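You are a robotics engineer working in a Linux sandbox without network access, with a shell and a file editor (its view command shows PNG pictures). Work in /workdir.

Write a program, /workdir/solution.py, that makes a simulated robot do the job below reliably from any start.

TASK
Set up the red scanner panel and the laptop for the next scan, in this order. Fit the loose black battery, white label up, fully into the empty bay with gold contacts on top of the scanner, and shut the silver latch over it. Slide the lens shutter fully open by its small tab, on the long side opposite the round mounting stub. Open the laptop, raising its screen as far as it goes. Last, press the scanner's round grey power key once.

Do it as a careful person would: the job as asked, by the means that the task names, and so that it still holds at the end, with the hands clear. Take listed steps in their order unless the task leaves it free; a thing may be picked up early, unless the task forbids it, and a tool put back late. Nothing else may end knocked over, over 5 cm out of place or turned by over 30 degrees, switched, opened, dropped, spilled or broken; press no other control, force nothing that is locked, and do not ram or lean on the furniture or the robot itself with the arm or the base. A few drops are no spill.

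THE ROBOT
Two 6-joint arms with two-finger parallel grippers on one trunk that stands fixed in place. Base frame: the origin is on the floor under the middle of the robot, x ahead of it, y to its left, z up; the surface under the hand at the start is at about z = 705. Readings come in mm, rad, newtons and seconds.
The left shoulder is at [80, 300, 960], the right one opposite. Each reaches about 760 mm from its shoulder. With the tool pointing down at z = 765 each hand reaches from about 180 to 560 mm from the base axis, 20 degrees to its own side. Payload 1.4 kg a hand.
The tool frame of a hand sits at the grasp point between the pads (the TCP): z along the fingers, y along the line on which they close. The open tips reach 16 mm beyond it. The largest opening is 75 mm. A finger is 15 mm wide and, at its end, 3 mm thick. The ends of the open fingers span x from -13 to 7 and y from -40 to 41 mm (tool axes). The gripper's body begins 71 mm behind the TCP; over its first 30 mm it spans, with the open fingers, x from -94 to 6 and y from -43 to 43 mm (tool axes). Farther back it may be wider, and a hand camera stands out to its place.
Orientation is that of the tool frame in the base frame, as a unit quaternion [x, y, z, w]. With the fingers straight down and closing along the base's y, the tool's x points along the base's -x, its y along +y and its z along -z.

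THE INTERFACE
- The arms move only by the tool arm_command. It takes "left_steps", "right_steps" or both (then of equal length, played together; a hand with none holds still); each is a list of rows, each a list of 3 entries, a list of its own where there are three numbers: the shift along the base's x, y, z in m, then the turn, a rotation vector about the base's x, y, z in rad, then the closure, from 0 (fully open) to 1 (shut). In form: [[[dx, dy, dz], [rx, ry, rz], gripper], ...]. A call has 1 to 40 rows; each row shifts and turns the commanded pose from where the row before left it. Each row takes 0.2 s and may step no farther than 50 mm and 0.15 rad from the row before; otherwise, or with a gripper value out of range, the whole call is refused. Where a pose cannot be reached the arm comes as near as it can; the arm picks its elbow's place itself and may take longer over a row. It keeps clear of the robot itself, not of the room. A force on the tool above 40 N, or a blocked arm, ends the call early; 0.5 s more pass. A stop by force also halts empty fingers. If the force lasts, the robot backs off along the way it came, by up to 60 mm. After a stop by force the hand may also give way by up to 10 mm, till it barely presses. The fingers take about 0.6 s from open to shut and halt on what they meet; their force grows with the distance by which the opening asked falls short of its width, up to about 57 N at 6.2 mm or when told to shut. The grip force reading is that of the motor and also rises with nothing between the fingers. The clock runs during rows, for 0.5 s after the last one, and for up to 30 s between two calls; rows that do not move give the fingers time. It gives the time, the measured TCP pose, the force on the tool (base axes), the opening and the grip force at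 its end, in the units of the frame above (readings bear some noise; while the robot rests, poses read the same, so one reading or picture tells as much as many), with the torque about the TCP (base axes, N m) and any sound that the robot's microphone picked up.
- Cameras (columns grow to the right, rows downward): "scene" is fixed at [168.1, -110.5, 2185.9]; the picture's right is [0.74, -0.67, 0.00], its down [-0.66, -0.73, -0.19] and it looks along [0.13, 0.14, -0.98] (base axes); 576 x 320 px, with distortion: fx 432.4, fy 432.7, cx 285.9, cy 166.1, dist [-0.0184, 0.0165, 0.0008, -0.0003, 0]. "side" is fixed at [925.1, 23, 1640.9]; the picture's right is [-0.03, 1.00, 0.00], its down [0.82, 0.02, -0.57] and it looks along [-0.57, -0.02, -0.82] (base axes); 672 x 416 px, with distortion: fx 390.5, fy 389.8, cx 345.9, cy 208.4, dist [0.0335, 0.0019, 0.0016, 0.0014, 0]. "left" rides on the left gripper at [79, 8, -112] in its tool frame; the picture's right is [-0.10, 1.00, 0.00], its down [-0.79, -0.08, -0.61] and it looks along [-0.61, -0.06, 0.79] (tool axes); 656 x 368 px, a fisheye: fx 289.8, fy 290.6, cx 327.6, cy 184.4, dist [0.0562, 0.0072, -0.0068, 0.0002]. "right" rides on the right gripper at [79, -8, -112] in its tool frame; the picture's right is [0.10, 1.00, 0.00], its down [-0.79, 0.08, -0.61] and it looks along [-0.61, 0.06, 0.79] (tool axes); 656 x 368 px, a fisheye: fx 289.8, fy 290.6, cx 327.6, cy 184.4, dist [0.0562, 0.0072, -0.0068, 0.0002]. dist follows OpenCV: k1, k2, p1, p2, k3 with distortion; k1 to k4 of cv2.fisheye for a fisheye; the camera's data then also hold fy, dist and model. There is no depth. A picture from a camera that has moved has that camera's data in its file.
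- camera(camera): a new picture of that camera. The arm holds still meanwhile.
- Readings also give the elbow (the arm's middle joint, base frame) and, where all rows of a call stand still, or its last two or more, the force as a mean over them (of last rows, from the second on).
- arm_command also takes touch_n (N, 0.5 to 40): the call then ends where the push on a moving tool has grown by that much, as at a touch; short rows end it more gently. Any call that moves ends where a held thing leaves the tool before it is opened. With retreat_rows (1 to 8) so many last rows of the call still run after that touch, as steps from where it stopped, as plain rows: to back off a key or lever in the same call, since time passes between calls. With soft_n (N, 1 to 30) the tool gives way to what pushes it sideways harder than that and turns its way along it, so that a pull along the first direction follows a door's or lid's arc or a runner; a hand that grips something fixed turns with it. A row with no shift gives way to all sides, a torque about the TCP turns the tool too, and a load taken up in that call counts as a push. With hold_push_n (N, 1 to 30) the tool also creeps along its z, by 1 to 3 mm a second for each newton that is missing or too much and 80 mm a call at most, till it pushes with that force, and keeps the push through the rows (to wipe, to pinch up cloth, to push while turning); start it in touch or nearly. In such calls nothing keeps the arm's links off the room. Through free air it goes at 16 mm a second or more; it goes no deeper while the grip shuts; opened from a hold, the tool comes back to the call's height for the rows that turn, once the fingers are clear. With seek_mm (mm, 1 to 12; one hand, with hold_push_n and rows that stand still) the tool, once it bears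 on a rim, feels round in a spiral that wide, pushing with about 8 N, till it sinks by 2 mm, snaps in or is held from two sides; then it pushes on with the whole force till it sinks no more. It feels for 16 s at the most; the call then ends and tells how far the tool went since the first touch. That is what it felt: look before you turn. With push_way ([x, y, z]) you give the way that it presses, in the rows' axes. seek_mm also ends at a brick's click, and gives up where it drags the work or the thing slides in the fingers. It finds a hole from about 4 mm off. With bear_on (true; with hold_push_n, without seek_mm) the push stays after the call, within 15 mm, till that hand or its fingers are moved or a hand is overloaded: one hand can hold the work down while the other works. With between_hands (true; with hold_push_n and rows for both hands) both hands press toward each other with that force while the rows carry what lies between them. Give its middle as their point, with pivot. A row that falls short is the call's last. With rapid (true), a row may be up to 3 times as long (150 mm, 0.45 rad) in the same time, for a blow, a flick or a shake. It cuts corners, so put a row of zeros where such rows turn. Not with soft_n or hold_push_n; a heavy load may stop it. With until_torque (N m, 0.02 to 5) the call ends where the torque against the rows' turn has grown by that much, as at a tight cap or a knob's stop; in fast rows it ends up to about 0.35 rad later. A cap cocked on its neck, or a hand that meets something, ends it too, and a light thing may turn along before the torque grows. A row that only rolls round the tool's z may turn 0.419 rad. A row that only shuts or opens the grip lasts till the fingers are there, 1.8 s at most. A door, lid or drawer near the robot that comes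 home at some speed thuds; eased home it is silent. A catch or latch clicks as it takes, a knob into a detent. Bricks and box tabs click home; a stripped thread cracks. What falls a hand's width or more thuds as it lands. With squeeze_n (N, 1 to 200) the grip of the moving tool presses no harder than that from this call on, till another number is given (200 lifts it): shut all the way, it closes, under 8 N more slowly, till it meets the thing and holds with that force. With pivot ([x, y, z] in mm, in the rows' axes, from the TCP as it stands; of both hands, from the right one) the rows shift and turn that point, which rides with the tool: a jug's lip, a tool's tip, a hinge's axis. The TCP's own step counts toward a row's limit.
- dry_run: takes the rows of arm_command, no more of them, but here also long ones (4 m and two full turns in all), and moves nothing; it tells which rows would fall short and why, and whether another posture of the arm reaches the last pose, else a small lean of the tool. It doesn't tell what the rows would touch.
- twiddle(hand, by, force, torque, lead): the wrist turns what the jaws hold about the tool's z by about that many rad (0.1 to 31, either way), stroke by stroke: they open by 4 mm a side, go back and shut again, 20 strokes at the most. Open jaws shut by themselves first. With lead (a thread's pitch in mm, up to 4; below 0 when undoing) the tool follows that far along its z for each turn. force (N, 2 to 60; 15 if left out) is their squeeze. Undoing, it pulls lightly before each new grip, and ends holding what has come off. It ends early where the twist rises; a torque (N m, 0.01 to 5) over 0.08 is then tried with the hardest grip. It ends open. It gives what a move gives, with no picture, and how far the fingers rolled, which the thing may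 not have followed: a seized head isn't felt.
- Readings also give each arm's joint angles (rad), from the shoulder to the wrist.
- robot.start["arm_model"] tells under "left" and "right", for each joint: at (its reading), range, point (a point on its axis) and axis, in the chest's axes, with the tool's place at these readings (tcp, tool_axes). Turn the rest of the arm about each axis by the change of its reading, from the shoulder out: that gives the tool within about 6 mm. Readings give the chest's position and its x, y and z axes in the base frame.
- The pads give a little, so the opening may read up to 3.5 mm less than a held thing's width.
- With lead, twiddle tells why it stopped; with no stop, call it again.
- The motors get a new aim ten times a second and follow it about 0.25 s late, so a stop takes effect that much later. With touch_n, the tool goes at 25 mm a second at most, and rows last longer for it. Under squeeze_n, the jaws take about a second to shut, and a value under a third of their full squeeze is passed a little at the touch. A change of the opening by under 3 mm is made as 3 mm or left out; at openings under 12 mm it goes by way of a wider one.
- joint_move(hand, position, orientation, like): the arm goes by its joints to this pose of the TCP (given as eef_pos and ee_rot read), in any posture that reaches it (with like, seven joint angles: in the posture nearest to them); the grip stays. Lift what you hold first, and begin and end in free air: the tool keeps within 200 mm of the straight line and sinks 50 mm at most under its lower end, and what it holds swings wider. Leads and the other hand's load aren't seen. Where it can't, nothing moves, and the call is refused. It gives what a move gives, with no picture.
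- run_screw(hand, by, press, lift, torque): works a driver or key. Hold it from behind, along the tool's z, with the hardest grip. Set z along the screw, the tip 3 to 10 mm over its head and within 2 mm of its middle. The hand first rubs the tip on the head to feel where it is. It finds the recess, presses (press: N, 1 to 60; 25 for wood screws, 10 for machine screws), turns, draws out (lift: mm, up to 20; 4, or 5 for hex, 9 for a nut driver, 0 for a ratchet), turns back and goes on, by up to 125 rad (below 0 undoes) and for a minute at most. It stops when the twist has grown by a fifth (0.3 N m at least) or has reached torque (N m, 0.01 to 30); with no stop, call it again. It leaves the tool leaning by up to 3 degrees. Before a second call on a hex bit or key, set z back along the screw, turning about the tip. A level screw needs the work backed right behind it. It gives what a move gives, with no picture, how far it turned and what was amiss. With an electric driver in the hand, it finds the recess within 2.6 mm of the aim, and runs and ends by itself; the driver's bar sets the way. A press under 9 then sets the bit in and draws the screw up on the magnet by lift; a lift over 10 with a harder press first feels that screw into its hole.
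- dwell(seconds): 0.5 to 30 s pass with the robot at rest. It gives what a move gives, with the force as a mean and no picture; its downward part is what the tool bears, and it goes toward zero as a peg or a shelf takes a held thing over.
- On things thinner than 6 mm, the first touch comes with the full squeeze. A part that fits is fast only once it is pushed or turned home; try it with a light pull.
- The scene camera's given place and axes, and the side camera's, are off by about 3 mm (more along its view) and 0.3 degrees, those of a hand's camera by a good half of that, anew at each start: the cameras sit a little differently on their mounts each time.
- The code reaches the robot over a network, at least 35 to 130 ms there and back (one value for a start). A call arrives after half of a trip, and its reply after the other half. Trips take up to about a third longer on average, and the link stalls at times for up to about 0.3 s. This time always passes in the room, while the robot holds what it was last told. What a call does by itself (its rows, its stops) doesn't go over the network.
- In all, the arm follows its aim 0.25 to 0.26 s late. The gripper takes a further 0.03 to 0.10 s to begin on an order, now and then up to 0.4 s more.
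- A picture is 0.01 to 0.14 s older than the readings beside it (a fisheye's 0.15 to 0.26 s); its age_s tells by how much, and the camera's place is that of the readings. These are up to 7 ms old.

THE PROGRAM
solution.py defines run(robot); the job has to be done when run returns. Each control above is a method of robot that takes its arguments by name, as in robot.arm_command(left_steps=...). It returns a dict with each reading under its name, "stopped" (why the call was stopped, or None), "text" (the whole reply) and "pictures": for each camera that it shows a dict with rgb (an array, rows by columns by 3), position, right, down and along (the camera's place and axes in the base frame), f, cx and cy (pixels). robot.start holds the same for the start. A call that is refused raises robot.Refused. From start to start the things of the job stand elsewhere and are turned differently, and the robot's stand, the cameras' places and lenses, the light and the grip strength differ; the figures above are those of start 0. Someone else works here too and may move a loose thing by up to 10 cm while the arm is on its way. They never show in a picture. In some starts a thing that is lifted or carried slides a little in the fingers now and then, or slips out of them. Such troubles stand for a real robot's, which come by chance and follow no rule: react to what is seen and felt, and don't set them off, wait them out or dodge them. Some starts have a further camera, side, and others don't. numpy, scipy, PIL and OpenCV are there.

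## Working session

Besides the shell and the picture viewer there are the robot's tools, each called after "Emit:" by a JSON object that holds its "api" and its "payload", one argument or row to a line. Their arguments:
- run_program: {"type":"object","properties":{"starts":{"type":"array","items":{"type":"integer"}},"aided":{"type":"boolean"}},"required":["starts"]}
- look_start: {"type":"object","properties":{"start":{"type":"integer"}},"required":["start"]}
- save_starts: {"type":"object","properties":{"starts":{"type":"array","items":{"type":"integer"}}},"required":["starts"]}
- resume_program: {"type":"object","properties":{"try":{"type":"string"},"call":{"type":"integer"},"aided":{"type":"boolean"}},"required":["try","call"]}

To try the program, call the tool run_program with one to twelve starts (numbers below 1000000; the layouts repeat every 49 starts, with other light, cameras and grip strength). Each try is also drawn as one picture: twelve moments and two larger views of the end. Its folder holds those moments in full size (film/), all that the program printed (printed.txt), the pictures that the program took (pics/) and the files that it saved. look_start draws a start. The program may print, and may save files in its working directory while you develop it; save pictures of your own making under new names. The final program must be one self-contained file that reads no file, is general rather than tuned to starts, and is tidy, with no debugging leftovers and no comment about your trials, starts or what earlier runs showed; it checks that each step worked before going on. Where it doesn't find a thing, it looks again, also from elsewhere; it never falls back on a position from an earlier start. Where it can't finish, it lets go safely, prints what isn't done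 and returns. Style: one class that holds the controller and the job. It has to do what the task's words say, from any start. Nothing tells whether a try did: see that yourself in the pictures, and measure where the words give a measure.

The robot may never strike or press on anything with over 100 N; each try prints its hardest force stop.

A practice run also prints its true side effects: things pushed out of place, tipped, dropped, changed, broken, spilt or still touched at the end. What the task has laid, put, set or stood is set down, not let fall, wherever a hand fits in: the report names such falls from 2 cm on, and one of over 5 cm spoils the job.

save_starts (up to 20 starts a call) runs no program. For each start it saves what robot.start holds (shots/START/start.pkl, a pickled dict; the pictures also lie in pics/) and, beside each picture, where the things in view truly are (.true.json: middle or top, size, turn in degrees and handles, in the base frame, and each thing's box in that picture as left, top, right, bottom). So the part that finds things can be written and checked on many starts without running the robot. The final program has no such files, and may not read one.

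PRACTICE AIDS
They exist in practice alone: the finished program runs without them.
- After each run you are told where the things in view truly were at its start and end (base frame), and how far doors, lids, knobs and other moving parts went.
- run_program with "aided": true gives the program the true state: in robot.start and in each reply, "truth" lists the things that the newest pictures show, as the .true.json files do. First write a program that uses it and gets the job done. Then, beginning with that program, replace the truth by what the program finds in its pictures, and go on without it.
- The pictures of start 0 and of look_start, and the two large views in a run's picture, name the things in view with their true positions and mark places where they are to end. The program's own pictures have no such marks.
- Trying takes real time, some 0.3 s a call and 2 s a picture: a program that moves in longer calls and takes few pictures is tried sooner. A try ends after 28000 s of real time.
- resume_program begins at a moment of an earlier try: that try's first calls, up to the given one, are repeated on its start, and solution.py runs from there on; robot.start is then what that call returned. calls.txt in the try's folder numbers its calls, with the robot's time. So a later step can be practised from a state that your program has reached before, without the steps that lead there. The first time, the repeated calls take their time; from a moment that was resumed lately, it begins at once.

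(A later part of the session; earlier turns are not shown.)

```bash
cd /workdir; cat src/20_vision.py src/30_filter.py
```

```text
# ------------------------------------------------------------------------ how they look

RED, GREEN, LIGHT, DARK, GOLD, PALE = range(6)
UP, EAST, NORTH = np.eye(3)[[2, 0, 1]]
EDGE = np.dtype([('point', float, 3), ('along', float, 3), ('out', float, 3), ('face', float, 3),
                 ('colour', int), ('from', int), ('frame', 'U8')])


def line(frame, start, end, out, colour, count, face=UP, seen_from=0):
    """Points on an edge of a coloured face; seen_from limits them to a view from outside (1) or inside (-1)."""
    start, end = np.array(start, float), np.array(end, float)
    return [(start + (k + 0.5) / count * (end - start), unit(end - start), out, face, colour, seen_from, frame)
            for k in range(count)]


def ring(frame, centre, radius, colour, count):
    """Points on the rim of a coloured disc."""
    outs = turn('z', np.arange(count) * 2 * np.pi / count)[:, :3, 0]
    return [(centre + radius * out, np.cross(UP, out), out, UP, colour, 0, frame) for out in outs]


def patch(frame, xs, ys, z, colour, counts, face=UP):
    """Points on the rim of a coloured rectangle."""
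    points = []
    for k, sign in enumerate((-1, 1)):
        inset = 0.06 * (xs[1] - xs[0]), 0.06 * (ys[1] - ys[0])
        points += line(frame, (xs[0] + inset[0], ys[k], z), (xs[1] - inset[0], ys[k], z),
                       sign * NORTH, colour, counts[0], face)
        points += line(frame, (xs[k], ys[0] + inset[1], z), (xs[k], ys[1] - inset[1], z),
                       sign * EAST, colour, counts[1], face)
    return points


def outline(frame, low, high, colour, spacing):
    """Points on all edges of a box, each to be seen only where it bounds the box's silhouette."""
    points, corners, axes = [], np.array([low, high], float), np.eye(3)
    for face, out, a, b in zip(*grid(range(3), range(3), (0, 1), (0, 1))):
        if face != out:
            along = 3 - face - out
            ends = corners.copy()
            ends[:, face], ends[:, out] = corners[a, face], corners[b, out]
            ends[:, along] += 0.05 * (high[along] - low[along]) * np.array([1, -1])
            points += line(frame, *ends, (2 * b - 1) * axes[out], colour,
                           int((high[along] - low[along]) / spacing), (2 * a - 1) * axes[face], -1)
    return points


def scanner_edges():
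    points = line('scanner', (-22.1, -150, 69.8), (-22.1, 45, 69.8), -EAST, RED, 20)
    points += line('scanner', (-21.8, 66, 75.8), (-21.8, 147, 75.8), -EAST, RED, 12, seen_from=1)
    points += line('scanner', (-21.8, 66, 70.0), (-21.8, 147, 70.0), -EAST, RED, 12, seen_from=-1)
    points += line('scanner', (117.5, -150, 71.2), (117.5, 150, 71.2), EAST, RED, 28, seen_from=-1)
    points += line('scanner', (-68, -150, 69), (-68, -35, 69), -EAST, DARK, 8, seen_from=-1)
    points += line('scanner', (-68, 66, 75.5), (-68, 147, 75.5), -EAST, DARK, 8, seen_from=-1)
    for side in (-1, 1):
        points += line('scanner', (-12, 160 * side, 71.2), (110, 160 * side, 71.2), side * NORTH, RED, 14,
                       seen_from=-1)
        for x in (-11.4, 108.5):
            points += ring('scanner', np.array([x, 147.7 * side, 71.5]), 2.3, PALE, 4)
    points += ring('scanner', POWER_KEY, 8.9, LIGHT, 10) + ring('scanner', POWER_KEY + 40 * NORTH, 8.9, GREEN, 10)
    for k in range(-2, 3):
        x = -45.6 + 5.2 * k
        for side in (-1, 1):
            y = 137.5 + 5.2 * side
            points += line('scanner', (x - 1, y, 70.3), (x + 1, y, 70.3), side * NORTH, GOLD, 1)
    for side in (-1, 1):
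        x = -45.6 + 11.8 * side
        points += line('scanner', (x, 133, 70.3), (x, 142, 70.3), side * EAST, GOLD, 3)
    return points


EDGES = {name: np.array(points, EDGE) for name, points in {
    'scanner': scanner_edges(),
    'battery': patch('battery', (-12.3, 12.3), (-33, 33), 30, LIGHT, (6, 12)),
    'laptop': [edge for edge in outline('laptop', (-204, -284, 2), (204, 6, 34), DARK, 14) if edge[0][1] < -30],
    'screen': patch('lid', (-192, 192), (-250, -33), -3.5, LIGHT, (20, 12), -UP),
    'latch': outline('latch', (-6, -5.5, 99.5), (54, 5.5, 103.5), LIGHT, 5),
    'shutter': outline('shutter', (123, 7, 22), (140, 15, 52), LIGHT, 4),
}.items()}


def spots(xs, ys, z, value, frame=np.eye(4)):
    """Marks (x, y, z, value) that tell where a thing has much (1) or little (0) of a colour."""
    points = carry(frame, np.column_stack(grid(xs, ys, [z])))
    return np.column_stack([points, np.full(len(points), value)])


def laptop_marks(angle):
    lid, across = HINGE @ turn('x', -angle * (angle < 60 * DEG)), np.linspace(-188, 188, 8)
    marks = np.vstack([spots(across, np.linspace(-255, -20, 6), 8, 0, lid), spots(across, [-268], 35, 0),
                       spots([-226, 226], np.linspace(-255, -20, 6), 8, 1, lid),
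                       spots(across, [28], 35, 1), spots(across, [-318, -345], 20, 1),
                       spots([-226, 226], [-275, -300], 35, 1)])
    marks[:, 2] = np.round(marks[:, 2] / 25) * 25
    return {LIGHT: marks}


SCANNER_MARKS = {
    RED: np.vstack([spots([-12, 28, 68, 107], np.linspace(-150, 150, 8), 70, 1),
                    spots([-34, 132], np.linspace(-150, 150, 8), 70, 0),
                    spots([-12, 28, 68, 107], [-178, 178], 70, 0)]),
    LIGHT: np.vstack([spots([-32, -58], [-145, -105, -65, 75, 95, 115], 70, 0),
                      spots([-100, 160], [-145, -105, -65, 75, 110, 145], 70, 1)])}
BATTERY_MARKS = {
    LIGHT: np.vstack([spots([-8, 0, 8], np.linspace(-28, 28, 7), 30, 1),
                      spots([-16.5, 16.5], np.linspace(-30, 30, 7), 30, 0),
                      spots([-14, -7, 0, 7, 14], [-38.5, 38.5], 30, 0)])}


def project(view, points):
    """The pixels of points given in the camera's frame."""
    x, y, z = np.moveaxis(points, -1, 0)
    k = view['dist']
    if view['model'] == 'fisheye':
        radius = np.hypot(x, y) + 1e-9
        angle = np.arctan2(radius, z)
        square = np.minimum(angle ** 2, 2.5)
        scale = angle * (1 + square * (k[0] + square * (k[1] + square * (k[2] + square * k[3])))) / radius
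        u, v = x * scale, y * scale
    else:
        a, b = x / np.maximum(z, 1), y / np.maximum(z, 1)
        square = np.minimum(a * a + b * b, 2)
        scale = 1 + square * (k[0] + square * (k[1] + square * k[4]))
        u = a * scale + 2 * k[2] * a * b + k[3] * (square + 2 * a * a)
        v = b * scale + k[2] * (square + 2 * b * b) + 2 * k[3] * a * b
    return np.stack([view['f'] * u + view['cx'], view['fy'] * v + view['cy']], -1)


def sample(image, pixels):
    """An image's values at the pixels, 0 outside it."""
    flat = np.clip(pixels.reshape(-1, 2), -1e4, 1e4).astype(np.float32)
    padded = np.vstack([flat, np.zeros((1024 - len(flat) % 1024, 2), np.float32)]).reshape(-1, 1024, 2)
    return cv2.remap(image, padded, None, cv2.INTER_LINEAR).ravel()[:len(flat)].reshape(pixels.shape[:-1])


def colour_planes(rgb):
    """The planes RED to PALE of a picture, freed of its exposure and colour cast."""
    image = cv2.GaussianBlur(rgb.astype(np.float32), (0, 0), 0.7)
    light = image.mean(2)
    bright = image[light >= np.percentile(light, 60)]
    cast = np.median(bright / bright.mean(1, keepdims=True), 0)
    red, green, blue = np.moveaxis(image / np.clip(cast, 0.8, 1.2) / np.percentile(light, 90), -1, 0)
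    light = (red + green + blue) / 3
    return [np.float32(plane) for plane in (red - green, green - red, light, -light, red - blue, green - red)]


def find_edges(view, colours, pixels, normals, reach):
    """How far along its normal the best fall of each colour lies, and its contrast (0 if there is none)."""
    steps = np.arange(-np.ceil(reach.max()) - 1.5, np.ceil(reach.max()) + 1.6, 0.5)
    middle = pixels[:, None] + normals[:, None] * steps[:, None]
    lanes = middle[:, :, None] + (normals[:, ::-1] * [1, -1])[:, None, None] * np.array([-1, 0, 1])[:, None]
    profile = np.zeros(middle.shape[:2], np.float32)
    for colour in set(colours):
        profile[colours == colour] = sample(view['planes'][colour], lanes[colours == colour]).mean(2)
    light, free = sample(view['planes'][LIGHT], middle), sample(view['free'], middle) > 0.5
    fall, steps = profile[:, :-4] - profile[:, 4:], steps[2:-2]
    contrast = fall / (light[:, :-4] + light[:, 4:] + 0.2)
    peak = (fall[:, 1:-1] >= fall[:, :-2]) & (fall[:, 1:-1] > fall[:, 2:]) & free[:, 3:-3]
    nearness = 1 - 0.6 * (steps[1:-1] / reach[:, None]) ** 2
    worth = peak * np.sqrt(np.maximum(fall * contrast, 0))[:, 1:-1] * (fall[:, 1:-1] > 0) * nearness * (nearness > 0.39)
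    rows, best = np.arange(len(pixels)), worth.argmax(1) + 1
    before, top, after = (fall[rows, best + k] for k in (-1, 0, 1))
    offset = steps[best] + 0.25 * (before - after) / np.minimum(before - 2 * top + after, -1e-6)
    found = worth.max(1) > 0
    return offset * found, contrast[rows, best] * found


def box_crossed(origin, points, low, high):
    """Whether the straight way from origin to each point goes right through the box."""
    way = points - origin
    way = np.where(np.abs(way) < 1e-9, 1e-9, way)
    a, b = (np.add(low, 1.5) - origin) / way, (np.subtract(high, 1.5) - origin) / way
    enter, leave = np.minimum(a, b).max(-1), np.maximum(a, b).min(-1)
    return (enter < leave) & (enter > 0) & (leave < 1)


# What the filter holds, and how uncertain each value is at first.
UNKNOWNS = {'scanner': [0] * 6, 'laptop': [0] * 6, 'battery': [0] * 6, 'latch': [0], 'shutter': [0], 'lid': [0],
            'scene mount': [3, 3, 5] + [0.005] * 3, 'side mount': [3, 3, 5] + [0.005] * 3}
PLAY = np.array([0.003, 0.003, 0.004, 0.008, 0.008, 0.008])
for _hand in SIDE:
    UNKNOWNS.update({_hand: [0.035] * 6, _hand + ' play': list(PLAY), _hand + ' mount': [1.5] * 3 + [0.003] * 3})
_ENDS = np.cumsum([len(spread) for spread in UNKNOWNS.values()])
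SLOT = {name: slice(end - len(UNKNOWNS[name]), end) for name, end in zip(UNKNOWNS, _ENDS)}


class ScanSetup:
    """The controller of both arms and the job that it does."""

    def __init__(self, robot):
        self.robot = robot
        self.heard = ''
        self.take_readings(robot.start)
        self.fixed_cameras = [name for name in ('scene', 'side') if name in robot.start['pictures']]
        self.state = np.zeros(_ENDS[-1])
        self.spread = np.diag(np.concatenate(list(UNKNOWNS.values())) ** 2)
        self.state[SLOT['lid']] = 30 * DEG
        self.anchor = {}
        self.home = {}
        self.holder = 'room'
        self.battery_known = False
        self.calibrated = set()
        self.lens = {}
        self.aim = {hand: self.read_joints(hand) for hand in SIDE}
        self.trail = {hand: np.zeros(6) for hand in SIDE}
        self.closure = {hand: 0.0 for hand in SIDE}
        self.last_seen = dict(self.aim)
        self.random = np.random.default_rng(0)

    # ------------------------------------------------------------------ what is known

    def read_joints(self, hand):
        return self.read[hand]

    def take_readings(self, readings):
        """Keeps a reply, and the joint angles that agree best with both its angles and its tool poses."""
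        self.readings, self.read = readings, {}
        for hand in SIDE:
            q = np.delete(np.array(readings[hand + '_joint angles'], float), 2)
            slopes, error = tip_slopes(hand, q), readings[hand + '_eef_pos'] - forward(hand, q)[:3, 3]
            self.read[hand] = q + slopes @ np.linalg.solve(slopes.T @ slopes + 300 ** 2 * np.eye(3), error)
        self.heard += str(readings.get('heard') or '')

    def arm_error(self, hand, state=None):
        state = self.state if state is None else state
        return state[..., SLOT[hand]] + state[..., SLOT[hand + ' play']]

    def joints(self, hand):
        """The joint angles as they truly are."""
        return self.read_joints(hand) + self.arm_error(hand)

    def tool(self, hand):
        return forward(hand, self.joints(hand))

    def width(self, hand):
        return self.readings[hand + '_width']

    def value(self, name):
        return self.state[SLOT[name]][0]

    def frames(self, state=None):
        """The frames of the hands and of all things found so far."""
        state = self.state if state is None else state
        frames = {hand: forward(hand, self.read_joints(hand) + self.arm_error(hand, state)) for hand in SIDE}
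        frames['room'] = np.eye(4)
        for name in ('scanner', 'laptop', 'battery'):
            if name in self.anchor:
                parent = frames[self.holder if name == 'battery' else 'room']
                frames[name] = parent @ self.anchor[name] @ twist(state[..., SLOT[name]])
        latch, shutter, lid = (state[..., SLOT[name].start] for name in ('latch', 'shutter', 'lid'))
        if 'scanner' in frames:
            frames['latch'] = frames['scanner'] @ LATCH_PIVOT @ turn('z', latch)
            frames['shutter'] = frames['scanner'] @ shift(y=shutter)
        if 'laptop' in frames:
            frames['lid'] = frames['laptop'] @ HINGE @ turn('x', -lid)
        return frames

    def frame(self, name):
        return self.frames()[name]

    def assume(self, name, value, spread):
        """Sets a part of the state anew, with the given uncertainty."""
        slot = SLOT[name]
        self.state[slot] = value
        self.spread[slot, :] = self.spread[:, slot] = 0
        self.spread[slot, slot] = np.diag(np.atleast_1d(spread) ** 2.0)

    def place(self, name, pose, spread, holder='room'):
        """Takes a thing to be at the pose; the battery may ride on a hand or on the scanner."""
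        if name == 'battery':
            self.holder = holder
        self.anchor[name] = inverse(self.frame(holder)) @ pose
        self.assume(name, 0, spread)

    @contextmanager
    def supposing(self, name, pose):
        """Takes a thing to be at the pose for the time of a plan."""
        anchor = self.anchor[name]
        self.anchor[name] = pose @ inverse(twist(self.state[SLOT[name]]))
        yield
        self.anchor[name] = anchor

    def riders(self, name):
        """The frames that move with a thing."""
        return RIDERS[name] + ('battery',) * (self.holder == name)

    def doubt(self, name, spread):
        """Makes a part of the state less certain."""
        self.spread[SLOT[name], SLOT[name]] += np.diag(np.atleast_1d(spread) ** 2.0)

    # ------------------------------------------------------------------------- seeing

    def look(self, camera):
        """Takes a picture and prepares it: its colour planes and where the robot does not hide it."""
        view = dict(self.robot.camera(camera=camera)['pictures'][camera], name=camera)
        given = at(view['position'])
        given[:3, :3] = Rotation.from_matrix(np.array([view['right'], view['down'], view['along']]).T).as_matrix()
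        if camera not in self.lens:
            self.lens[camera] = inverse(forward(camera, self.read_joints(camera))) @ given if camera in SIDE else given
        for hand in SIDE:
            slot, moved = SLOT[hand + ' play'], np.abs(self.read_joints(hand) - self.last_seen[hand]).sum()
            kept = np.exp(-moved / 0.8 - 0.02)
            self.state[slot] *= kept
            self.spread[slot, :] *= kept
            self.spread[:, slot] *= kept
            self.doubt(hand + ' play', PLAY * np.sqrt(1 - kept ** 2))
            self.last_seen[hand] = self.read_joints(hand)
        view['planes'] = colour_planes(view['rgb'])
        view['free'] = self.free_pixels(view)
        return view

    def camera_frame(self, view, state=None, frames=None):
        state = self.state if state is None else state
        parent = (frames or self.frames(state))[view['name'] if view['name'] in SIDE else 'room']
        return parent @ self.lens[view['name']] @ twist(state[..., SLOT[view['name'] + ' mount']])

    def free_pixels(self, view):
        """1 where the picture is not covered by the robot's arms or by the lens's dark corners."""
        hidden = np.zeros(view['rgb'].shape[:2], np.uint8)
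        to_camera = inverse(self.camera_frame(view))
        for hand in SIDE:
            frames = arm_frames(hand, self.joints(hand))
            if hand == view['name']:
                half = self.width(hand) / 2
                blocks = [[[x, side * (half + y), z] for z, back, thick in pair for x in (7, back) for y in (0, thick)]
                          for pair in zip(FINGER, FINGER[1:]) for side in (1, -1)]
                blocks += [np.column_stack(grid((7, -60), (y, y + 8), (-63, -110))) for y in range(-48, 48, 8)]
                for block in blocks:
                    corners = project(view, carry(to_camera @ frames[-1], block))
                    cv2.fillConvexPoly(hidden, cv2.convexHull(np.int32(np.round(corners))), 1)
            else:
                balls = np.vstack([finger_balls(self.width(hand)), HAND_BALLS])
                balls[:, :3] = carry(frames[-1], balls[:, :3])
                balls = np.vstack([balls, link_balls(frames)])
                centres = carry(to_camera, balls[:, :3])
                for pixel, centre, radius in zip(project(view, centres), centres, balls[:, 3] + 10):
                    if centre[2] > radius:
                        cv2.circle(hidden, np.int32(np.round(pixel)).tolist(),
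                                   int(view['f'] * radius / norm(centre)), 1, -1)
        rows, columns = np.indices(hidden.shape)
        if view['model'] == 'fisheye':
            hidden[np.hypot(columns - view['cx'], rows - view['cy']) > 1.125 * view['f']] = 1
        hidden[[0, -1]] = hidden[:, [0, -1]] = 1
        size = 11 if view['name'] in SIDE else 5
        return np.float32(1 - cv2.dilate(hidden, np.ones((size, size), np.uint8)))

    def in_sight(self, eye, points, frames, ignore=()):
        """Whether no known thing stands between the eye and each point."""
        clear = np.ones(np.broadcast(eye, points).shape[:-1], bool)
        for part, name, low, high in PARTS:
            if name in frames and name not in ignore:
                inside = inverse(frames[name])
                clear &= ~box_crossed(carry(inside, eye), carry(inside, points), low, high)
        return clear

    def edge_pixels(self, view, edges, state, offset=0):
        frames = self.frames(state)
        to_camera = inverse(self.camera_frame(view, state, frames))
        points, local = edges['point'] + offset, np.zeros(state.shape[:-1] + (len(edges), 3))
        for name in set(edges['frame']):
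            mine = edges['frame'] == name
            local[..., mine, :] = carry(to_camera @ frames[name], points[mine])
        return project(view, local)

    def visible_edges(self, view, edges, state):
        """Those of the edges that the picture should show, their pixels, normals and pixels per mm."""
        frames = self.frames(state)
        eye = self.camera_frame(view, state, frames)[:3, 3]
        points, towards = np.zeros((2, len(edges), 3))
        for name in set(edges['frame']):
            mine = edges['frame'] == name
            points[mine] = carry(frames[name], edges['point'][mine])
            towards[mine] = carry(inverse(frames[name]), eye) - edges['point'][mine]
        pixels = self.edge_pixels(view, edges, state)
        along = unit(self.edge_pixels(view, edges, state, 0.3 * edges['along']) - pixels)
        normals = along[:, ::-1] * [1, -1]
        outward = ((self.edge_pixels(view, edges, state, 0.3 * edges['out']) - pixels) * normals).sum(1)
        seen = (((unit(towards) * edges['face']).sum(1) > 0.06) & (sample(view['free'], pixels) > 0.9)
                & ((towards * edges['out']).sum(1) * edges['from'] >= 0) & self.in_sight(eye, points, frames))
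        return edges[seen], pixels[seen], (normals * np.sign(outward)[:, None])[seen], view['f'] / norm(towards[seen])

    def match(self, view, *names):
        """Fits the state to the named edges in a picture: (share of them found, their number, state, spread)."""
        model = np.concatenate([EDGES[name] for name in names])
        values, axes = np.linalg.eigh(self.spread)
        root = (axes * np.sqrt(np.maximum(values, 0)))[:, values > 1e-14]
        step, size = np.zeros(root.shape[1]), root.shape[1]
        for widest in (40, 24, 12, 6, 3.5, 2.5, 2.5):
            state = self.state + root @ step
            edges, pixels, normals, scale = self.visible_edges(view, model, state)
            if len(edges) < 8:
                return 0.0, 0, self.state, self.spread
            moved = self.edge_pixels(view, edges, state + 1e-3 * root.T)
            slope = ((moved - pixels) * normals).sum(2).T / 1e-3
            reach = np.minimum(widest, 3 * norm(slope) + 2.5)
            offset, contrast = find_edges(view, edges['colour'], pixels, normals, reach)
            found, wanted, miss = contrast > 0.035, offset + slope @ step, offset
            for _ in range(6):
                weight = found / (0.8 + 0.6 * scale) ** 2 / (1 + (miss / np.maximum(reach / 4, 0.8)) ** 2)
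                stiffness = np.eye(size) + slope.T @ (slope * weight[:, None])
                step = np.linalg.solve(stiffness, slope.T @ (weight * wanted))
                miss = wanted - slope @ step
        good = found & (np.abs(miss) < 1.2 + 0.3 * scale)
        share = good.mean() if step @ step < 60 else 0.0
        return share, int(good.sum()), self.state + root @ step, root @ np.linalg.solve(stiffness, root.T)

    def correct(self, view, *names, share=0.6, least=14):
        """Corrects the state by the named edges if the picture shows them about where they are expected."""
        found, count, state, spread = self.match(view, *names)
        if found < share or count < least:
            return False
        self.state, self.spread = state, spread
        return True

    def scan(self, view, name, values, spread, *edges):
        """Tries the values for a moving part and keeps the one whose edges fit best; False if none fits."""
        before, fits = (self.state.copy(), self.spread.copy()), []
        for value in values:
            self.assume(name, value, spread)
            fits.append(self.match(view, *edges))
            self.state, self.spread = before[0].copy(), before[1].copy()
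        share, count, state, spread = max(fits, key=lambda fit: fit[0] * fit[1])
        if share > 0.82 and count >= 30:
            self.state, self.spread = state, spread
        return share > 0.82 and count >= 30

    def search(self, view, marks, centre, radius, step, yaws, floor, count):
        """The poses within radius of centre at which a thing's marks agree best with the picture, with their scores."""
        pad = int(max(norm(m[:, :2]).max() for m in marks.values()) / step) + 2
        size = 2 * int(radius / step) + 1
        axis = (np.arange(size + 2 * pad) - size // 2 - pad) * step
        xs, ys = np.meshgrid(centre[0] + axis, centre[1] + axis, indexing='ij')
        camera = self.camera_frame(view)
        score = np.zeros((len(yaws), size, size), np.float32)
        for colour, points in marks.items():
            layers = {}
            for z in set(points[:, 2]):
                world = np.stack([xs, ys, np.full_like(xs, floor + z)], -1).reshape(-1, 3)
                pixels = project(view, carry(inverse(camera), world))
                free = (sample(view['free'], pixels) > 0.9) & self.in_sight(camera[:3, 3], world, {'room': np.eye(4)})
                seen = sample(view['planes'][colour], pixels) * free
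                layers[z] = np.float32(np.stack([free, seen, seen ** 2]).reshape((3,) + xs.shape))
            for k, yaw in enumerate(yaws):
                sums = np.zeros((2, 3, size, size), np.float32)
                cells = np.int32(np.round(carry(turn('z', yaw), points[:, :3])[:, :2] / step)) + pad
                for (i, j), (z, much) in zip(cells, points[:, 2:]):
                    sums[int(much)] += layers[z][:, i:i + size, j:j + size]
                total = sums.sum(0)
                number = total[0] + 1e-3
                means = sums[:, 1] / (sums[:, 0] + 1e-3)
                variance = np.maximum(total[2] / number - (total[1] / number) ** 2, 0)
                agreement = (means[1] - means[0]) * np.sqrt(sums[0, 0] * sums[1, 0] / (variance + 0.04 ** 2)) / number
                score[k] += agreement * np.minimum(number / (0.7 * len(points)), 1) / len(marks)
        best = []
        for _ in range(count):
            k, i, j = np.unravel_index(score.argmax(), score.shape)
            best.append((float(score[k, i, j]), shift(xs[i + pad, 0], ys[0, j + pad], floor) @ turn('z', yaws[k])))
            near = 6
            score[np.abs(wrap(yaws - yaws[k])) < 35 * DEG, max(i - near, 0):i + near, max(j - near, 0):j + near] = -1
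        return best
```

```bash
cd /workdir; cat src/40_motion.py src/50_find.py
```

```text
    # ----------------------------------------------------------------------- planning

    def clearance(self, hand, q, width, touch=(), moved=None):
        """The least gap between the arm at the joint angles q and all else; its tips may meet the parts in touch."""
        frames = {**self.frames(), **(moved or {})}
        arm, fingers, tips = arm_frames(hand, q), finger_balls(width), len(TIP_BALLS)
        if self.holder == hand and 'battery' not in (moved or {}):
            load = carry(inverse(frames[hand]) @ frames.pop('battery'),
                         np.column_stack(grid((-12, 12), np.linspace(-35, 35, 6), (7, 23))))
            fingers, tips = np.vstack([np.column_stack([load, np.full(len(load), 7)]), fingers]), tips + len(load)
        balls, links = np.vstack([fingers + [0, 0, 0, 1], HAND_BALLS + [0, 0, 0, 5]]), link_balls(arm)
        centres = np.concatenate([carry(arm[-1], balls[:, :3]), links[..., 2:, :3]], -2)
        radii = np.concatenate([balls[:, 3], links.reshape(-1, 4)[2:9, 3] + 5])
        gap = (norm(centres[..., len(balls) - 1, None, :] - links[..., :8, :3]) - links[..., :8, 3]).min(-1) - 12
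        for part, name, low, high in PARTS:
            if name in frames:
                first = tips if part in touch else 0
                distance = box_distance(carry(inverse(frames[name]), centres[..., first:, :]), low, high)
                gap = np.minimum(gap, (distance - radii[first:]).min(-1))
        other = arm_frames(OTHER[hand], PARK if moved is not None else self.joints(OTHER[hand]))
        for ball in np.vstack([link_balls(other)[::2], [[*carry(other[-1], [-10, 0, -75]), 105]]]):
            gap = np.minimum(gap, (norm(centres[..., len(fingers):, :] - ball[:3]) - 45).min(-1) - ball[3])
        return gap

    def room_around(self, name, places):
        """The least gap between a thing, at each of the places, and all other things."""
        frames, riders = self.frames(), self.riders(name)
        rims = [carry(inverse(frames[name]) @ frames[frame], box_rim(low, high))
                for _, frame, low, high in PARTS if frame in riders]
        points = carry(places, np.vstack(rims))
        return np.min([box_distance(carry(inverse(frames[frame]), points), low, high).min(-1)
                       for part, frame, low, high in PARTS
                       if frame in frames and frame not in riders and part != 'table'], 0)

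    def joint_room(self, hand, q):
        """How far the joints are from their ends and the elbow from full stretch."""
        read = q - self.state[SLOT[hand]]
        room = np.minimum(np.minimum(read, q) - LOWER, UPPER - np.maximum(read, q))
        room[..., 2] = np.minimum(room[..., 2], read[..., 2] - ELBOW_BEND - 0.1)
        return np.nan_to_num(room.min(-1), nan=-1)

    def rate(self, hand, paths, width, touch=(), moved=None, margin=0.0, loads=None):
        """A score for each path of tool poses, the other arm parked; -inf if it fails.

        It counts the joints' room, the clearance and how far the arm gives under the loads on its way.
        """
        q = backward(hand, paths)
        room, score = self.joint_room(hand, q).min(-1), np.full(len(paths), -np.inf)
        rows, give = np.flatnonzero(room > 0.05), np.zeros(len(paths))
        if loads is not None:
            loads = np.broadcast_to(loads, q.shape[:2] + (3,))[rows]
            give[rows] = (softness(hand, q[rows], unit(loads)) * norm(loads)).max(-1)
            rows = rows[give[rows] < MOST_GIVE - 10]
        for part in np.array_split(rows, len(rows) // 300 + 1) if len(rows) else ():
            gap = self.clearance(hand, q[part], width, touch, moved or {}).min(-1) - margin
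            score[part] = np.where(gap > 0, 30 * np.minimum(room[part], 0.3) + np.minimum(gap, 12), -np.inf)
        return score - give / 6

    def best_path(self, paths, cost, width, hands=SIDE, **limits):
        """The hand and the index of the best of the paths, or (None, None)."""
        scores = {hand: self.rate(hand, paths, width, **limits) - cost for hand in hands}
        hand = max(scores, key=lambda h: scores[h].max() + 2 * self.is_out(h))
        return (hand, int(scores[hand].argmax())) if np.isfinite(scores[hand].max()) else (None, None)

    def is_out(self, hand):
        return np.abs(self.read_joints(hand) - PARK).max() > 0.2

    def route(self, hand, goal):
        """Joint angles that lead clear of everything from the arm's present ones to the goal."""
        ends, width = np.array([self.joints(hand), goal]), max(self.width(hand), OPEN * (1 - self.closure[hand]))
        poses, gaps = forward(hand, ends), self.clearance(hand, ends, width)
        nodes = [ends, [PARK]] + [backward(hand, shift(z=up) @ poses @ shift(z=-back))
                                  for up, back in zip(*grid((0, 35, 80, 150), (0, 50, 120))) if up or back]
        blend = self.random.uniform(0, 1, (60, 1))
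        nodes.append(ends[0] * blend + ends[1] * (1 - blend) + self.random.normal(-0.1, 0.4, (60, 6)))
        nodes = np.vstack(nodes)
        usable = self.joint_room(hand, nodes) > 0.03
        usable[usable] = self.clearance(hand, nodes[usable], width) > 10
        nodes = np.vstack([ends, nodes[2:][usable[2:]]])
        length = norm((nodes[:, None] - nodes) * JOINT_LEVER) + 10
        proven = set()
        while True:
            before = dijkstra(length, indices=1, return_predecessors=True)[1]
            if before[0] < 0:
                return None
            chain = [0]
            while chain[-1] != 1:
                chain.append(before[chain[-1]])
            for a, b in set(zip(chain, chain[1:])) - proven:
                q = np.linspace(nodes[a], nodes[b], int(length[a, b] / 12) + 3)
                away = norm(forward(hand, q)[:, None, :3, 3] - poses[:, :3, 3])
                wanted = np.minimum(np.minimum(gaps - 2.5 + 0.2 * np.maximum(away - 25, 0), 18).min(1), 18)
                if (self.clearance(hand, q, width) < wanted).any():
                    length[a, b] = length[b, a] = 0
                    break
                proven.add((a, b))
            else:
                return nodes[chain[1:]]

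    # ------------------------------------------------------------------------- moving

    def play(self, hand, path, pace=40.0, still=1, **options):
        """Commands the arm through the joint angles, pace mm a row; False if it was stopped or fell short."""
        corners = np.vstack([self.aim[hand], np.clip(path, LOWER + 0.01, UPPER - 0.01)])
        corners[:, 2] = np.maximum(corners[:, 2], ELBOW_BEND + 0.06)
        fine = np.vstack([np.linspace(a, b, 12, endpoint=False) for a, b in zip(corners, corners[1:])] + [corners[-1]])
        poses = forward(hand, fine)
        angles = Rotation.from_matrix(poses[1:, :3, :3] @ poses[:-1, :3, :3].transpose(0, 2, 1)).magnitude()
        effort = np.maximum(norm(np.diff(poses[:, :3, 3], axis=0)) / pace, angles / min(0.12, pace / 150))
        effort = np.concatenate([[0], np.cumsum(effort + 1e-9)])
        marks = np.linspace(0, effort[-1], int(np.ceil(effort[-1])) + 1)
        q = np.column_stack([np.interp(marks, effort, column) for column in fine.T])
        q = np.vstack([q] + [q[-1]] * still)
        poses = forward(hand, q)
        rows = [[((b - a)[:3, 3] / 1000).tolist(), rotation_between(a, b).tolist(), self.closure[hand]]
                for a, b in zip(poses, poses[1:])]
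        for first in range(0, len(rows), 40):
            self.take_readings(self.robot.arm_command(**{hand + '_steps': rows[first:first + 40]}, **options))
            for aim in q[first + 1:first + 41]:
                self.trail[hand] = np.clip(self.trail[hand] + aim - self.aim[hand], -SLACK, SLACK)
                self.aim[hand] = aim
            short = self.readings['stopped'] or 'out of reach' in self.readings['text']
            if short:
                self.aim[hand], self.trail[hand] = self.read_joints(hand), np.zeros(6)
            if self.holder == hand and self.width(hand) < 25:
                self.place('battery', self.frame('battery'), [30] * 3 + [0.5] * 3)
                self.battery_known = False
                raise RuntimeError('the battery slipped out of the fingers')
            if short:
                return False
        return True

    def grip(self, hand, width, **options):
        """Opens or shuts the fingers to the width."""
        self.closure[hand] = float(np.clip(1 - width / OPEN, 0, 1))
        self.play(hand, [self.aim[hand]], still=3, **options)

    def wanted_joints(self, hand, poses):
        """The joint readings at which the tool is truly at the poses."""
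        q = backward(hand, poses) - self.arm_error(hand)
        if np.isnan(q).any():
            raise RuntimeError('a pose is out of reach')
        return q

    def move(self, hand, *poses, pace=20.0, start=None, ahead=0.0, **options):
        """Takes the tool along straight lines through the poses.

        The aim moves on by as much as the tool has to from where it is (or from start), and by the joint
        angles ahead, so sag and pressure are kept; a joint that turns back is first led through its slack.
        """
        corners, path = [self.tool(hand) if start is None else start, *poses], []
        for a, b in zip(corners, corners[1:]):
            for share in np.linspace(0, 1, int(norm((b - a)[:3, 3]) / 15) + 2)[1:]:
                path.append(a + (b - a) * share)
                path[-1][:3, :3] = Rotation.from_rotvec(share * rotation_between(a, b)).as_matrix() @ a[:3, :3]
        aims, trail = [self.aim[hand]], self.trail[hand]
        for step in np.diff(self.wanted_joints(hand, np.array([corners[0], *path])), axis=0) + ahead / len(path):
            slack = np.clip(trail + 3 * step, -SLACK, SLACK) - trail
            aims, trail = aims + [aims[-1] + slack, aims[-1] + slack + step], trail + slack
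        return self.play(hand, aims[1:], pace, **options)

    def give(self, hand, force):
        """By how much the joints give under a force at the fingertips."""
        return tip_slopes(hand, self.joints(hand)) @ force / STIFFNESS

    def push(self, hand, poses, ways, limit, load=0.0):
        """Takes the tool along the poses against a load in the given ways, but with limit newtons at the most.

        The aim runs ahead by what the joints give under the load. That is raised till the thing moves, and
        the steps grow while it does.
        """
        lengths = np.concatenate([[0], np.cumsum(norm(np.diff((poses @ TIP)[:, :3, 3], axis=0)))])
        fine = interp1d(lengths, np.hstack([backward(hand, poses), ways]), axis=0)(np.arange(lengths[-1]))
        poses, ways, last = forward(hand, fine[:, :6]), fine[:, 6:], len(fine) - 1
        self.move(hand, poses[0], pace=8)
        start, ahead, reached, step = self.tool(hand), np.zeros(6), 0, 3
        for _ in range(60):
            goal, give = min(reached + step, last), load * self.give(hand, ways[reached])
            if not self.move(hand, poses[goal], pace=8, start=start, ahead=give - ahead):
                return
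            start, ahead, before = poses[goal], give, reached
            reached = norm(((poses - self.tool(hand)) @ TIP)[:, :3, 3]).argmin()
            soft, stuck = softness(hand, self.joints(hand), ways[reached]), reached - before < 2
            most = min(limit, MOST_GIVE / soft)
            self.note('push %d/%d of %d %.1f N soft %.1f' % (reached, goal, last, load, soft), False, hand, poses[reached])
            if reached >= last - 1 or stuck and load > most - 0.5:
                return
            load = np.clip(load + min((goal - reached) / soft + 1.5 * stuck, 5, 25 / soft), 0, most)
            step = np.clip(min(2 * (reached - before), last - 10 - reached), 3, 16)

    def relax(self, hand):
        """Takes the pressure off: the aim goes to where the arm is."""
        self.play(hand, [self.read_joints(hand)], 15, still=0)
        self.trail[hand] = np.zeros(6)

    def miss(self, hand, pose):
        """How far the tool's tip and its turn, taken at 60 mm, are from the pose."""
        tool = self.tool(hand)
        return max(norm(((tool - pose) @ TIP)[:3, 3]), 60 * norm(rotation_between(tool, pose)))

    def settle(self, hand, pose, within=1.0, tries=4, pace=15.0):
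        """Moves the tool through free air to the pose, and again while it misses that."""
        for _ in range(tries):
            if self.miss(hand, pose) > within:
                self.move(hand, pose, pace=pace)

    def travel(self, hand, goal, width=None):
        """Takes the hand through free air to a pose or to joint angles; the other hand makes room first."""
        if np.ndim(goal) == 2:
            self.park(OTHER[hand])
            goal = backward(hand, goal)
        if width is not None:
            self.closure[hand] = 1 - width / OPEN
        for _ in range(3):
            route = self.route(hand, goal)
            if route is not None:
                arrived = self.play(hand, route - self.arm_error(hand), 40)
                if arrived and self.holder != hand:
                    self.aim[hand] = self.read_joints(hand) + self.trail[hand]
                if arrived:
                    return
        raise RuntimeError(f'the {hand} arm finds no free way')

    def park(self, hand):
        if self.is_out(hand):
            self.travel(hand, PARK + self.arm_error(hand))

    # ------------------------------------------------------------------ finding things

    def detect(self, view, name, centre=(450, 0), radius=750, floor=TABLE):
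        """Searches a picture for a thing that stands on the floor height within radius of centre."""
        marks, step, yaws, spread, count, enough = {
            'scanner': (SCANNER_MARKS, 10, range(0, 360, 6), [8, 8, 1, 0, 0, 0.06], 4, 1.45),
            'laptop': (laptop_marks(self.value('lid')), 12, range(0, 360, 6), [15, 15, 1, 0, 0, 0.08], 1, 1.4),
            'battery': (BATTERY_MARKS, 3.5, range(0, 180, 10), [3, 3, 0.5, 0.005, 0.005, 0.1], 4, 1.72)}[name]
        yaws = np.array(yaws) * DEG
        if name != 'battery' and name in self.anchor:
            yaws = yaws[np.abs(wrap(yaws - heading(self.frame(name)))) < 60 * DEG]
        before, results = (self.state.copy(), self.spread.copy(), dict(self.anchor), self.holder), []
        for score, pose in self.search(view, marks, centre, radius, step, yaws, floor, count):
            self.place(name, pose, spread)
            self.forget_camera_link(view, name)
            share, found, state, new_spread = self.match(view, name)
            if found >= 16 and score + share > enough:
                results.append((score + share, (state, new_spread, dict(self.anchor), self.holder)))
            self.state, self.spread = before[0].copy(), before[1].copy()
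        self.state, self.spread, self.anchor, self.holder = max(results, key=lambda r: r[0])[1] if results else before
        return bool(results)

    def forget_camera_link(self, view, name):
        """A thing that a camera has just found shares that camera's error: move the two together."""
        slot = SLOT[name]
        values, axes = np.linalg.eigh(self.spread)
        root = axes * np.sqrt(np.maximum(values, 0))
        camera, thing = self.camera_frame(view), self.frame(name)
        moved = inverse(thing) @ self.camera_frame(view, self.state + 1e-3 * root.T) @ inverse(camera) @ thing / 1e-3
        ray = carry(inverse(thing), camera[:3, 3])
        root[slot][:2] += (moved[:, :2, 3] - moved[:, 2:3, 3] * ray[:2] / ray[2]).T
        root[slot][5] += moved[:, 1, 0]
        self.spread = root @ root.T

    def inspect(self, points, towards=UP, distances=(230, 270), hands=SIDE, shun=None):
        """A picture of the points by a hand camera, taken from about the direction towards."""
        points = np.atleast_2d(points)
        middle, turns = points.mean(0), leaning((0, 20, 40, 60, 80), 30)
        poses = np.concatenate([at(middle) @ turns @ at(-carry(CAMERA, distance * unit(np.array([0, -0.3, 1]))))
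                                for distance in distances])
        eyes = carry(poses, CAMERA[:3, 3])
        right, down, _ = np.moveaxis(unit(carry(inverse(poses @ CAMERA), points)), -1, 0)
        shown = ((np.abs(right) < 0.8) & (np.abs(down) < 0.52) & (down < np.maximum(np.abs(right) - 0.25, 0))
                 & self.in_sight(eyes[:, None], points, self.frames()))
        cost = 25 * angle_between(eyes - middle, towards) + norm(eyes - middle) / 30 - 40 * shown.mean(1)
        if shun is not None:
            cost += 20 * np.exp(-norm(eyes - shun) / 60)
        best = (-np.inf, None, None)
        for hand in hands:
            way = np.nan_to_num(norm((backward(hand, poses) - self.joints(hand)) * JOINT_LEVER))
            score = self.rate(hand, poses[:, None], self.width(hand), margin=25) - cost - way / 80
            score += 6 * self.is_out(hand)
            if score.max() > best[0]:
                best = score.max(), hand, poses[score.argmax()]
        if best[1] is None:
            raise RuntimeError('no hand can get a view')
        self.travel(*best[1:])
        return self.look(best[1])

    def survey(self):
        """Takes the hands out of the way and finds the scanner, the laptop and the battery."""
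        for hand in SIDE:
            self.move(hand, shift(z=110) @ self.tool(hand), pace=40, still=0)
            self.play(hand, [PARK])
        views = [self.look(camera) for camera in self.fixed_cameras]
        for name in ('scanner', 'laptop', 'battery'):
            for view in views:
                if name in self.anchor:
                    self.correct(view, name)
                else:
                    self.detect(view, name)

    def calibrate(self, hand):
        """Learns an arm's errors from a picture of the scanner before that arm first goes near anything."""
        eye = None
        for _ in range(3):
            if hand in self.calibrated:
                return
            view = self.inspect(carry(self.frame('scanner'), [20, 0, 75]), distances=(255, 295), hands=[hand], shun=eye)
            eye = self.camera_frame(view)[:3, 3]
            if self.see(view, 'scanner', least=45):
                self.calibrated.add(hand)
        if hand not in self.calibrated:
            raise RuntimeError('the scanner is not where it was seen')

    def see(self, view, name, least=25):
        """Corrects the place of the scanner or the laptop by a picture; searches for it if it has been moved."""
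        return (self.correct(view, name, share=0.68, least=least)
                or self.detect(view, name, self.frame(name)[:2, 3], 160))
```

```bash
cd /workdir; cat src/60_battery.py src/70_controls.py
```

```text
    # ------------------------------------------------------------------------ battery

    def see_battery(self, view, radius=140):
        """Finds the battery, label up, near its last known place, and reads which way round it lies."""
        last = self.frame('battery')
        floors = (TABLE + RED_TOP, TABLE) if last[2, 3] > TABLE + 40 else (TABLE,)
        if not any(self.detect(view, 'battery', last[:2, 3], radius, floor) for floor in floors):
            return False
        pose, to_camera = self.frame('battery'), inverse(self.camera_frame(view))
        lines = [project(view, carry(to_camera @ pose, np.column_stack(grid(xs, np.linspace(-28, 28, 57), [30]))))
                 for xs in (np.linspace(-9, -2, 8), np.linspace(2, 9, 8))]
        upper, lower = (sample(view['planes'][LIGHT], pixels).mean() for pixels in lines)
        if upper > lower:
            self.anchor['battery'] = self.anchor['battery'] @ turn('z', np.pi)
            signs = np.ones(len(self.state))
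            signs[SLOT['battery']] = -1, -1, 1, -1, -1, 1
            self.state, self.spread = self.state * signs, self.spread * np.outer(signs, signs)
        self.battery_known = True
        return True

    def find_battery(self):
        view = self.inspect(carry(self.frame('battery'), [0, 0, 32]), distances=(215, 255))
        self.correct(view, 'scanner')
        if not self.see_battery(view):
            raise RuntimeError('the battery is not to be seen')

    def plan_carry(self):
        """The hand, the grasp and the goal of the next carry: the bay, or a stop for a better grasp."""
        here, scanner = self.frame('battery'), self.frame('scanner')
        places = np.array([here, scanner @ BAY])
        scores = self.grasp_scores(places)
        direct = scores.min(0) - GRASP_COST
        if direct.max() < 6:
            x, y, yaw = grid((45, 75), (-90, -30, 105), np.arange(0, 360, 45) * DEG)
            stops = np.concatenate([scanner @ shift(x, y, RED_TOP) @ turn('z', yaw),
                                    here @ turn('z', np.arange(45, 360, 45) * DEG)])
            stops = stops[self.room_around('battery', stops) > 14]
            places, scores = np.concatenate([places, stops]), np.concatenate([scores, self.grasp_scores(stops)])
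        carries = np.minimum(scores[:, None], scores) - GRASP_COST
        ease = carries.max((2, 3))
        worth = ease[:, 1].copy()
        for _ in range(2):
            worth = np.maximum(worth, np.minimum(ease + 8, worth).max(1) - 7)
        choices = np.minimum(ease[0] + 8, worth) - 7
        choices[:2] = -np.inf, ease[0, 1]
        goal = int(choices.argmax())
        if not np.isfinite(choices[goal]):
            return None
        hand, grasp = np.unravel_index(carries[0, goal].argmax(), carries.shape[2:])
        return list(SIDE)[hand], GRASPS[grasp], None if goal == 1 else places[goal]

    def grasp_scores(self, places):
        """The scores of all grasps of the battery, by place, hand and grasp."""
        lifts = shift(z=np.array([0, 50.0]))
        return np.array([[self.rate(hand, lifts @ (pose @ GRASPS)[:, None], 52, ('battery', 'rim', 'strip', 'scanner')
                                    if pose[2, 3] > TABLE + 40 else ('battery',), {'battery': pose}, 1.0)
                          for hand in SIDE] for pose in places])

    def pick(self, hand, grasp):
        """Takes the battery with the grasp; False if it is no longer where the plan took it to be."""
        self.calibrate(hand)
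        planned = self.frame('battery')
        self.travel(hand, shift(z=60) @ planned @ grasp, 58)
        for height in (24, 0):
            view = self.look(hand)
            self.correct(view, 'scanner')
            if not self.see_battery(view):
                self.battery_known = False
            change = inverse(planned) @ self.frame('battery')
            if not self.battery_known or norm(change[:2, 3]) > 15 or abs(heading(change)) > 10 * DEG:
                self.move(hand, shift(z=height + 15) @ self.tool(hand))
                return False
            pose = shift(z=height) @ self.frame('battery') @ grasp
            self.settle(hand, pose, 1.5, 3)
        self.grip(hand, 0)
        if not 33 < self.width(hand) < 42:
            self.battery_known = False
            raise RuntimeError('the fingers missed the battery')
        held = inverse(self.tool(hand) @ inverse(grasp)) @ self.frame('battery')
        self.place('battery', self.tool(hand) @ inverse(grasp) @ shift(0, *held[1:3, 3]), [1, 2, 2, 0.03, 0.01, 0.01], hand)
        self.move(hand, shift(z=35) @ pose)
        self.see_held(hand)
        return True

    def see_held(self, hand):
        """Measures how the battery sits in the fingers, where it may have slid, and where the scanner is."""
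        view = self.look(hand)
        self.doubt('battery', [0.1, 0.4, 0.4, 0.008, 0.002, 0.002])
        if not self.correct(view, 'battery', share=0.8):
            self.doubt('battery', [0.3, 5, 5, 0.15, 0.01, 0.01])
            self.correct(view, 'battery', share=0.7)
        self.correct(view, 'scanner')

    def holding_at(self, hand, pose):
        """The tool pose that puts the held battery at the pose."""
        return pose @ inverse(self.frame('battery')) @ self.tool(hand)

    def let_go(self, hand):
        """Opens the fingers round the battery, which stands on something, and draws them out."""
        self.holder, pose = 'room', self.frame('battery')
        self.place('battery', pose, [2, 2, 2, 0.04, 0.04, 0.04])
        self.relax(hand)
        self.grip(hand, 54)
        self.move(hand, shift(z=45) @ self.tool(hand))

    def set_down(self, hand, pose):
        """Sets the held battery down at the pose."""
        offset = inverse(self.frame('scanner')) @ pose
        self.travel(hand, self.holding_at(hand, shift(z=35) @ pose))
        self.see_held(hand)
        pose = self.frame('scanner') @ offset if pose[2, 3] > TABLE + 40 else pose
        self.settle(hand, self.holding_at(hand, shift(z=35) @ pose), 2, 1)
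        self.move(hand, self.holding_at(hand, shift(z=-12) @ pose), pace=8)
        self.let_go(hand)

    def in_bay(self):
        """How far the battery is from its seat: sideways, upward and by its tilt."""
        seat = inverse(self.frame('scanner') @ BAY) @ self.frame('battery')
        return norm(seat[:2, 3]), seat[2, 3], angle_between(seat[:3, 2], UP)

    def is_seated(self):
        return np.less(self.in_bay(), (3, 2.5, 3 * DEG)).all()

    def insert(self, hand):
        """Dips a corner of the held battery into the bay, slides it to the walls, levels it and presses it home."""
        def tool(side, inward, height, tilted):
            corner = np.array([19 * side, -31, 0])
            tilt = turn('x', 4 * DEG * tilted) @ turn('y', 7 * DEG * side * tilted)
            pose = at(corner + [-side * inward, inward, height]) @ tilt @ at(-corner)
            return self.holding_at(hand, self.frame('scanner') @ BAY @ pose)

        self.travel(hand, shift(z=45) @ tool(1, 5, 0, 0))
        self.see_held(hand)
        paths = np.array([[tool(side, 4, 12, 1), tool(side, 0, 5, 1)] for side in (1, -1)])
        side = (1, -1)[self.rate(hand, paths, self.width(hand), ('rim', 'strip', 'post', 'bar')).argmax()]
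        for _ in range(4):
            self.settle(hand, tool(side, 4, 15, 1), 2, 2)
            self.see_held(hand)
            self.settle(hand, tool(side, 4, 11, 1), 1.5, 3)
            self.note('hover', False)
            self.heard, sag = '', self.aim[hand] - self.read_joints(hand)
            self.move(hand, tool(side, 4, 3, 1), pace=6)
            self.note('down', False)
            self.move(hand, tool(side, -8, 2, 1), tool(side, -6, -2, 0), tool(side, 0, -8, 0), pace=6)
            self.note('in', False)
            for force in (8, 8):
                if 'snap' not in self.heard and self.in_bay()[1] < 5:
                    self.play(hand, [self.aim[hand] + self.give(hand, -force * UP)], 8)
            self.relax(hand)
            self.see_held(hand)
            self.note('end', False)
            if 'snap' in self.heard or self.is_seated():
                self.let_go(hand)
                return
            self.play(hand, [self.read_joints(hand) + sag], 10, still=0)
            self.move(hand, shift(z=12) @ self.tool(hand), pace=8)
        raise RuntimeError('the battery does not go into the bay')

    def fit_battery(self):
        for _ in range(8):
            if not self.battery_known:
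                self.find_battery()
            self.bring_within_reach('scanner', self.plan_carry)
            hand, grasp, goal = self.plan_carry()
            if not self.pick(hand, grasp):
                continue
            if goal is not None:
                self.set_down(hand, goal)
                continue
            self.insert(hand)
            self.correct(self.look(hand), 'scanner', 'battery')
            self.note('left', False)
            if self.is_seated():
                self.place('battery', self.frame('scanner') @ BAY, [0.5] * 3 + [0.005] * 3, 'scanner')
                return True
        return False

    # --------------------------------------------------------- latch, shutter and key

    def plan_slide(self, points, ways, touch, moved):
        """The hand and its poses, in the scanner's frame, that come down beside a part and push it along the points.

        Each point gives the tips' lowest height. The first pose hovers, the second stands short of the first point.
        """
        scanner = self.frame('scanner')
        turns = turn('z', -heading(scanner)) @ leaning((0, 8, 16, 30, 45, 60))
        poses = shift(z=tip_lead(turns, [-UP])) @ touching(points, ways, turns)
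        start = at(-12 * ways[0]) @ poses[:, :1]
        paths = np.concatenate([shift(z=45) @ start, start, poses], 1)
        moved = {name: scanner @ frames[[0, 0, *range(len(points))]] for name, frames in moved.items()}
        cost = 12 * angle_between(turns[:, :3, 2], -UP) + 0.25 * tip_lead(turns, ways).max(1)
        hand, index = self.best_path(scanner @ paths, cost, 0, touch=touch, moved=moved)
        return hand and (hand, paths[index], ways)

    def slide(self, hand, path, ways):
        """Comes down beside a part of the scanner, pushes it along the path, and draws back."""
        self.calibrate(hand)
        self.travel(hand, self.frame('scanner') @ path[0], 0)
        for height in (22, 0):
            self.see(self.look(hand), 'scanner')
            self.settle(hand, self.frame('scanner') @ shift(z=height) @ path[1], 2, 3)
        scanner = self.frame('scanner')
        arrived = self.push(hand, scanner @ path[2:], ways @ scanner[:3, :3].T, 7)
        self.relax(hand)
        back = at(-8 * scanner[:3, :3] @ ways[-1]) @ self.tool(hand)
        self.move(hand, back, shift(z=45) @ back, pace=12)
        return arrived

    def plan_latch(self):
        bars = LATCH_PIVOT @ turn('z', np.linspace(self.value('latch'), 95 * DEG, 6))
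        return self.plan_slide(carry(bars, [42, -3, 106]), bars[:, :3, 1], ('bar', 'fin'), {'latch': bars})

    def shut_latch(self):
        self.bring_within_reach('scanner', self.plan_latch)
        hand, path, ways = self.plan_latch()
        arrived = self.slide(hand, path, ways)
        self.assume('latch', np.pi / 2, 0.05)
        self.look(hand)
        view = self.inspect(carry(self.frame('latch'), [30, 0, 105]), distances=(190, 230))
        self.correct(view, 'scanner', 'battery')
        return arrived

    def plan_shutter(self):
        tabs = shift(y=np.linspace(self.value('shutter'), SHUTTER_TRAVEL + 3, 3))
        plans = (self.plan_slide(carry(tabs, point), tabs[:, :3, 1], ('tab',), {'shutter': tabs})
                 for point in ([133, 7, 36], [135, 7, 43]))
        return next(filter(None, plans), None)

    def open_shutter(self):
        self.bring_within_reach('scanner', self.plan_shutter)
        hand, path, ways = self.plan_shutter()
        arrived = self.slide(hand, path, ways)
        self.assume('shutter', SHUTTER_TRAVEL, 2)
        self.look(hand)
        view = self.inspect(carry(self.frame('shutter'), [135, 11, 40]), self.frame('scanner')[:3, :3] @ [1, 0, 1], (190, 230))
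        self.correct(view, 'scanner')
        return arrived

    def plan_key(self):
        """The hand and its pose, in the scanner's frame, with the shut tips on the power key."""
        scanner = self.frame('scanner')
        turns = turn('z', -heading(scanner)) @ leaning((0, 8, 16, 30, 45, 60))
        poses = touching(POWER_KEY, -UP[None], turns)
        paths = scanner @ shift(z=np.array([45, 3])) @ poses
        hand, index = self.best_path(paths, 15 * angle_between(turns[:, :3, 2], -UP), 0, touch=('strip', 'scanner'))
        return hand and (hand, poses[index, 0])

    def press_power_key(self):
        self.bring_within_reach('scanner', self.plan_key)
        hand, pose = self.plan_key()
        self.calibrate(hand)
        self.travel(hand, self.frame('scanner') @ shift(z=45) @ pose, 0)
        for height in (22, 12, 6):
            self.see(self.look(hand), 'scanner')
            self.settle(hand, self.frame('scanner') @ shift(z=height) @ pose, 1.5, 3)
        pose = self.frame('scanner') @ pose
        self.note('key', False, hand, pose)
        self.move(hand, shift(z=-4) @ pose, pace=5)
        self.note('key', False, hand, pose)
        self.play(hand, [self.aim[hand] + self.give(hand, -10 * UP)], 8)
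        self.note('key', False, hand, pose)
        self.relax(hand)
        self.move(hand, shift(z=45) @ self.tool(hand), pace=15)
        self.look(hand)
        return True
```

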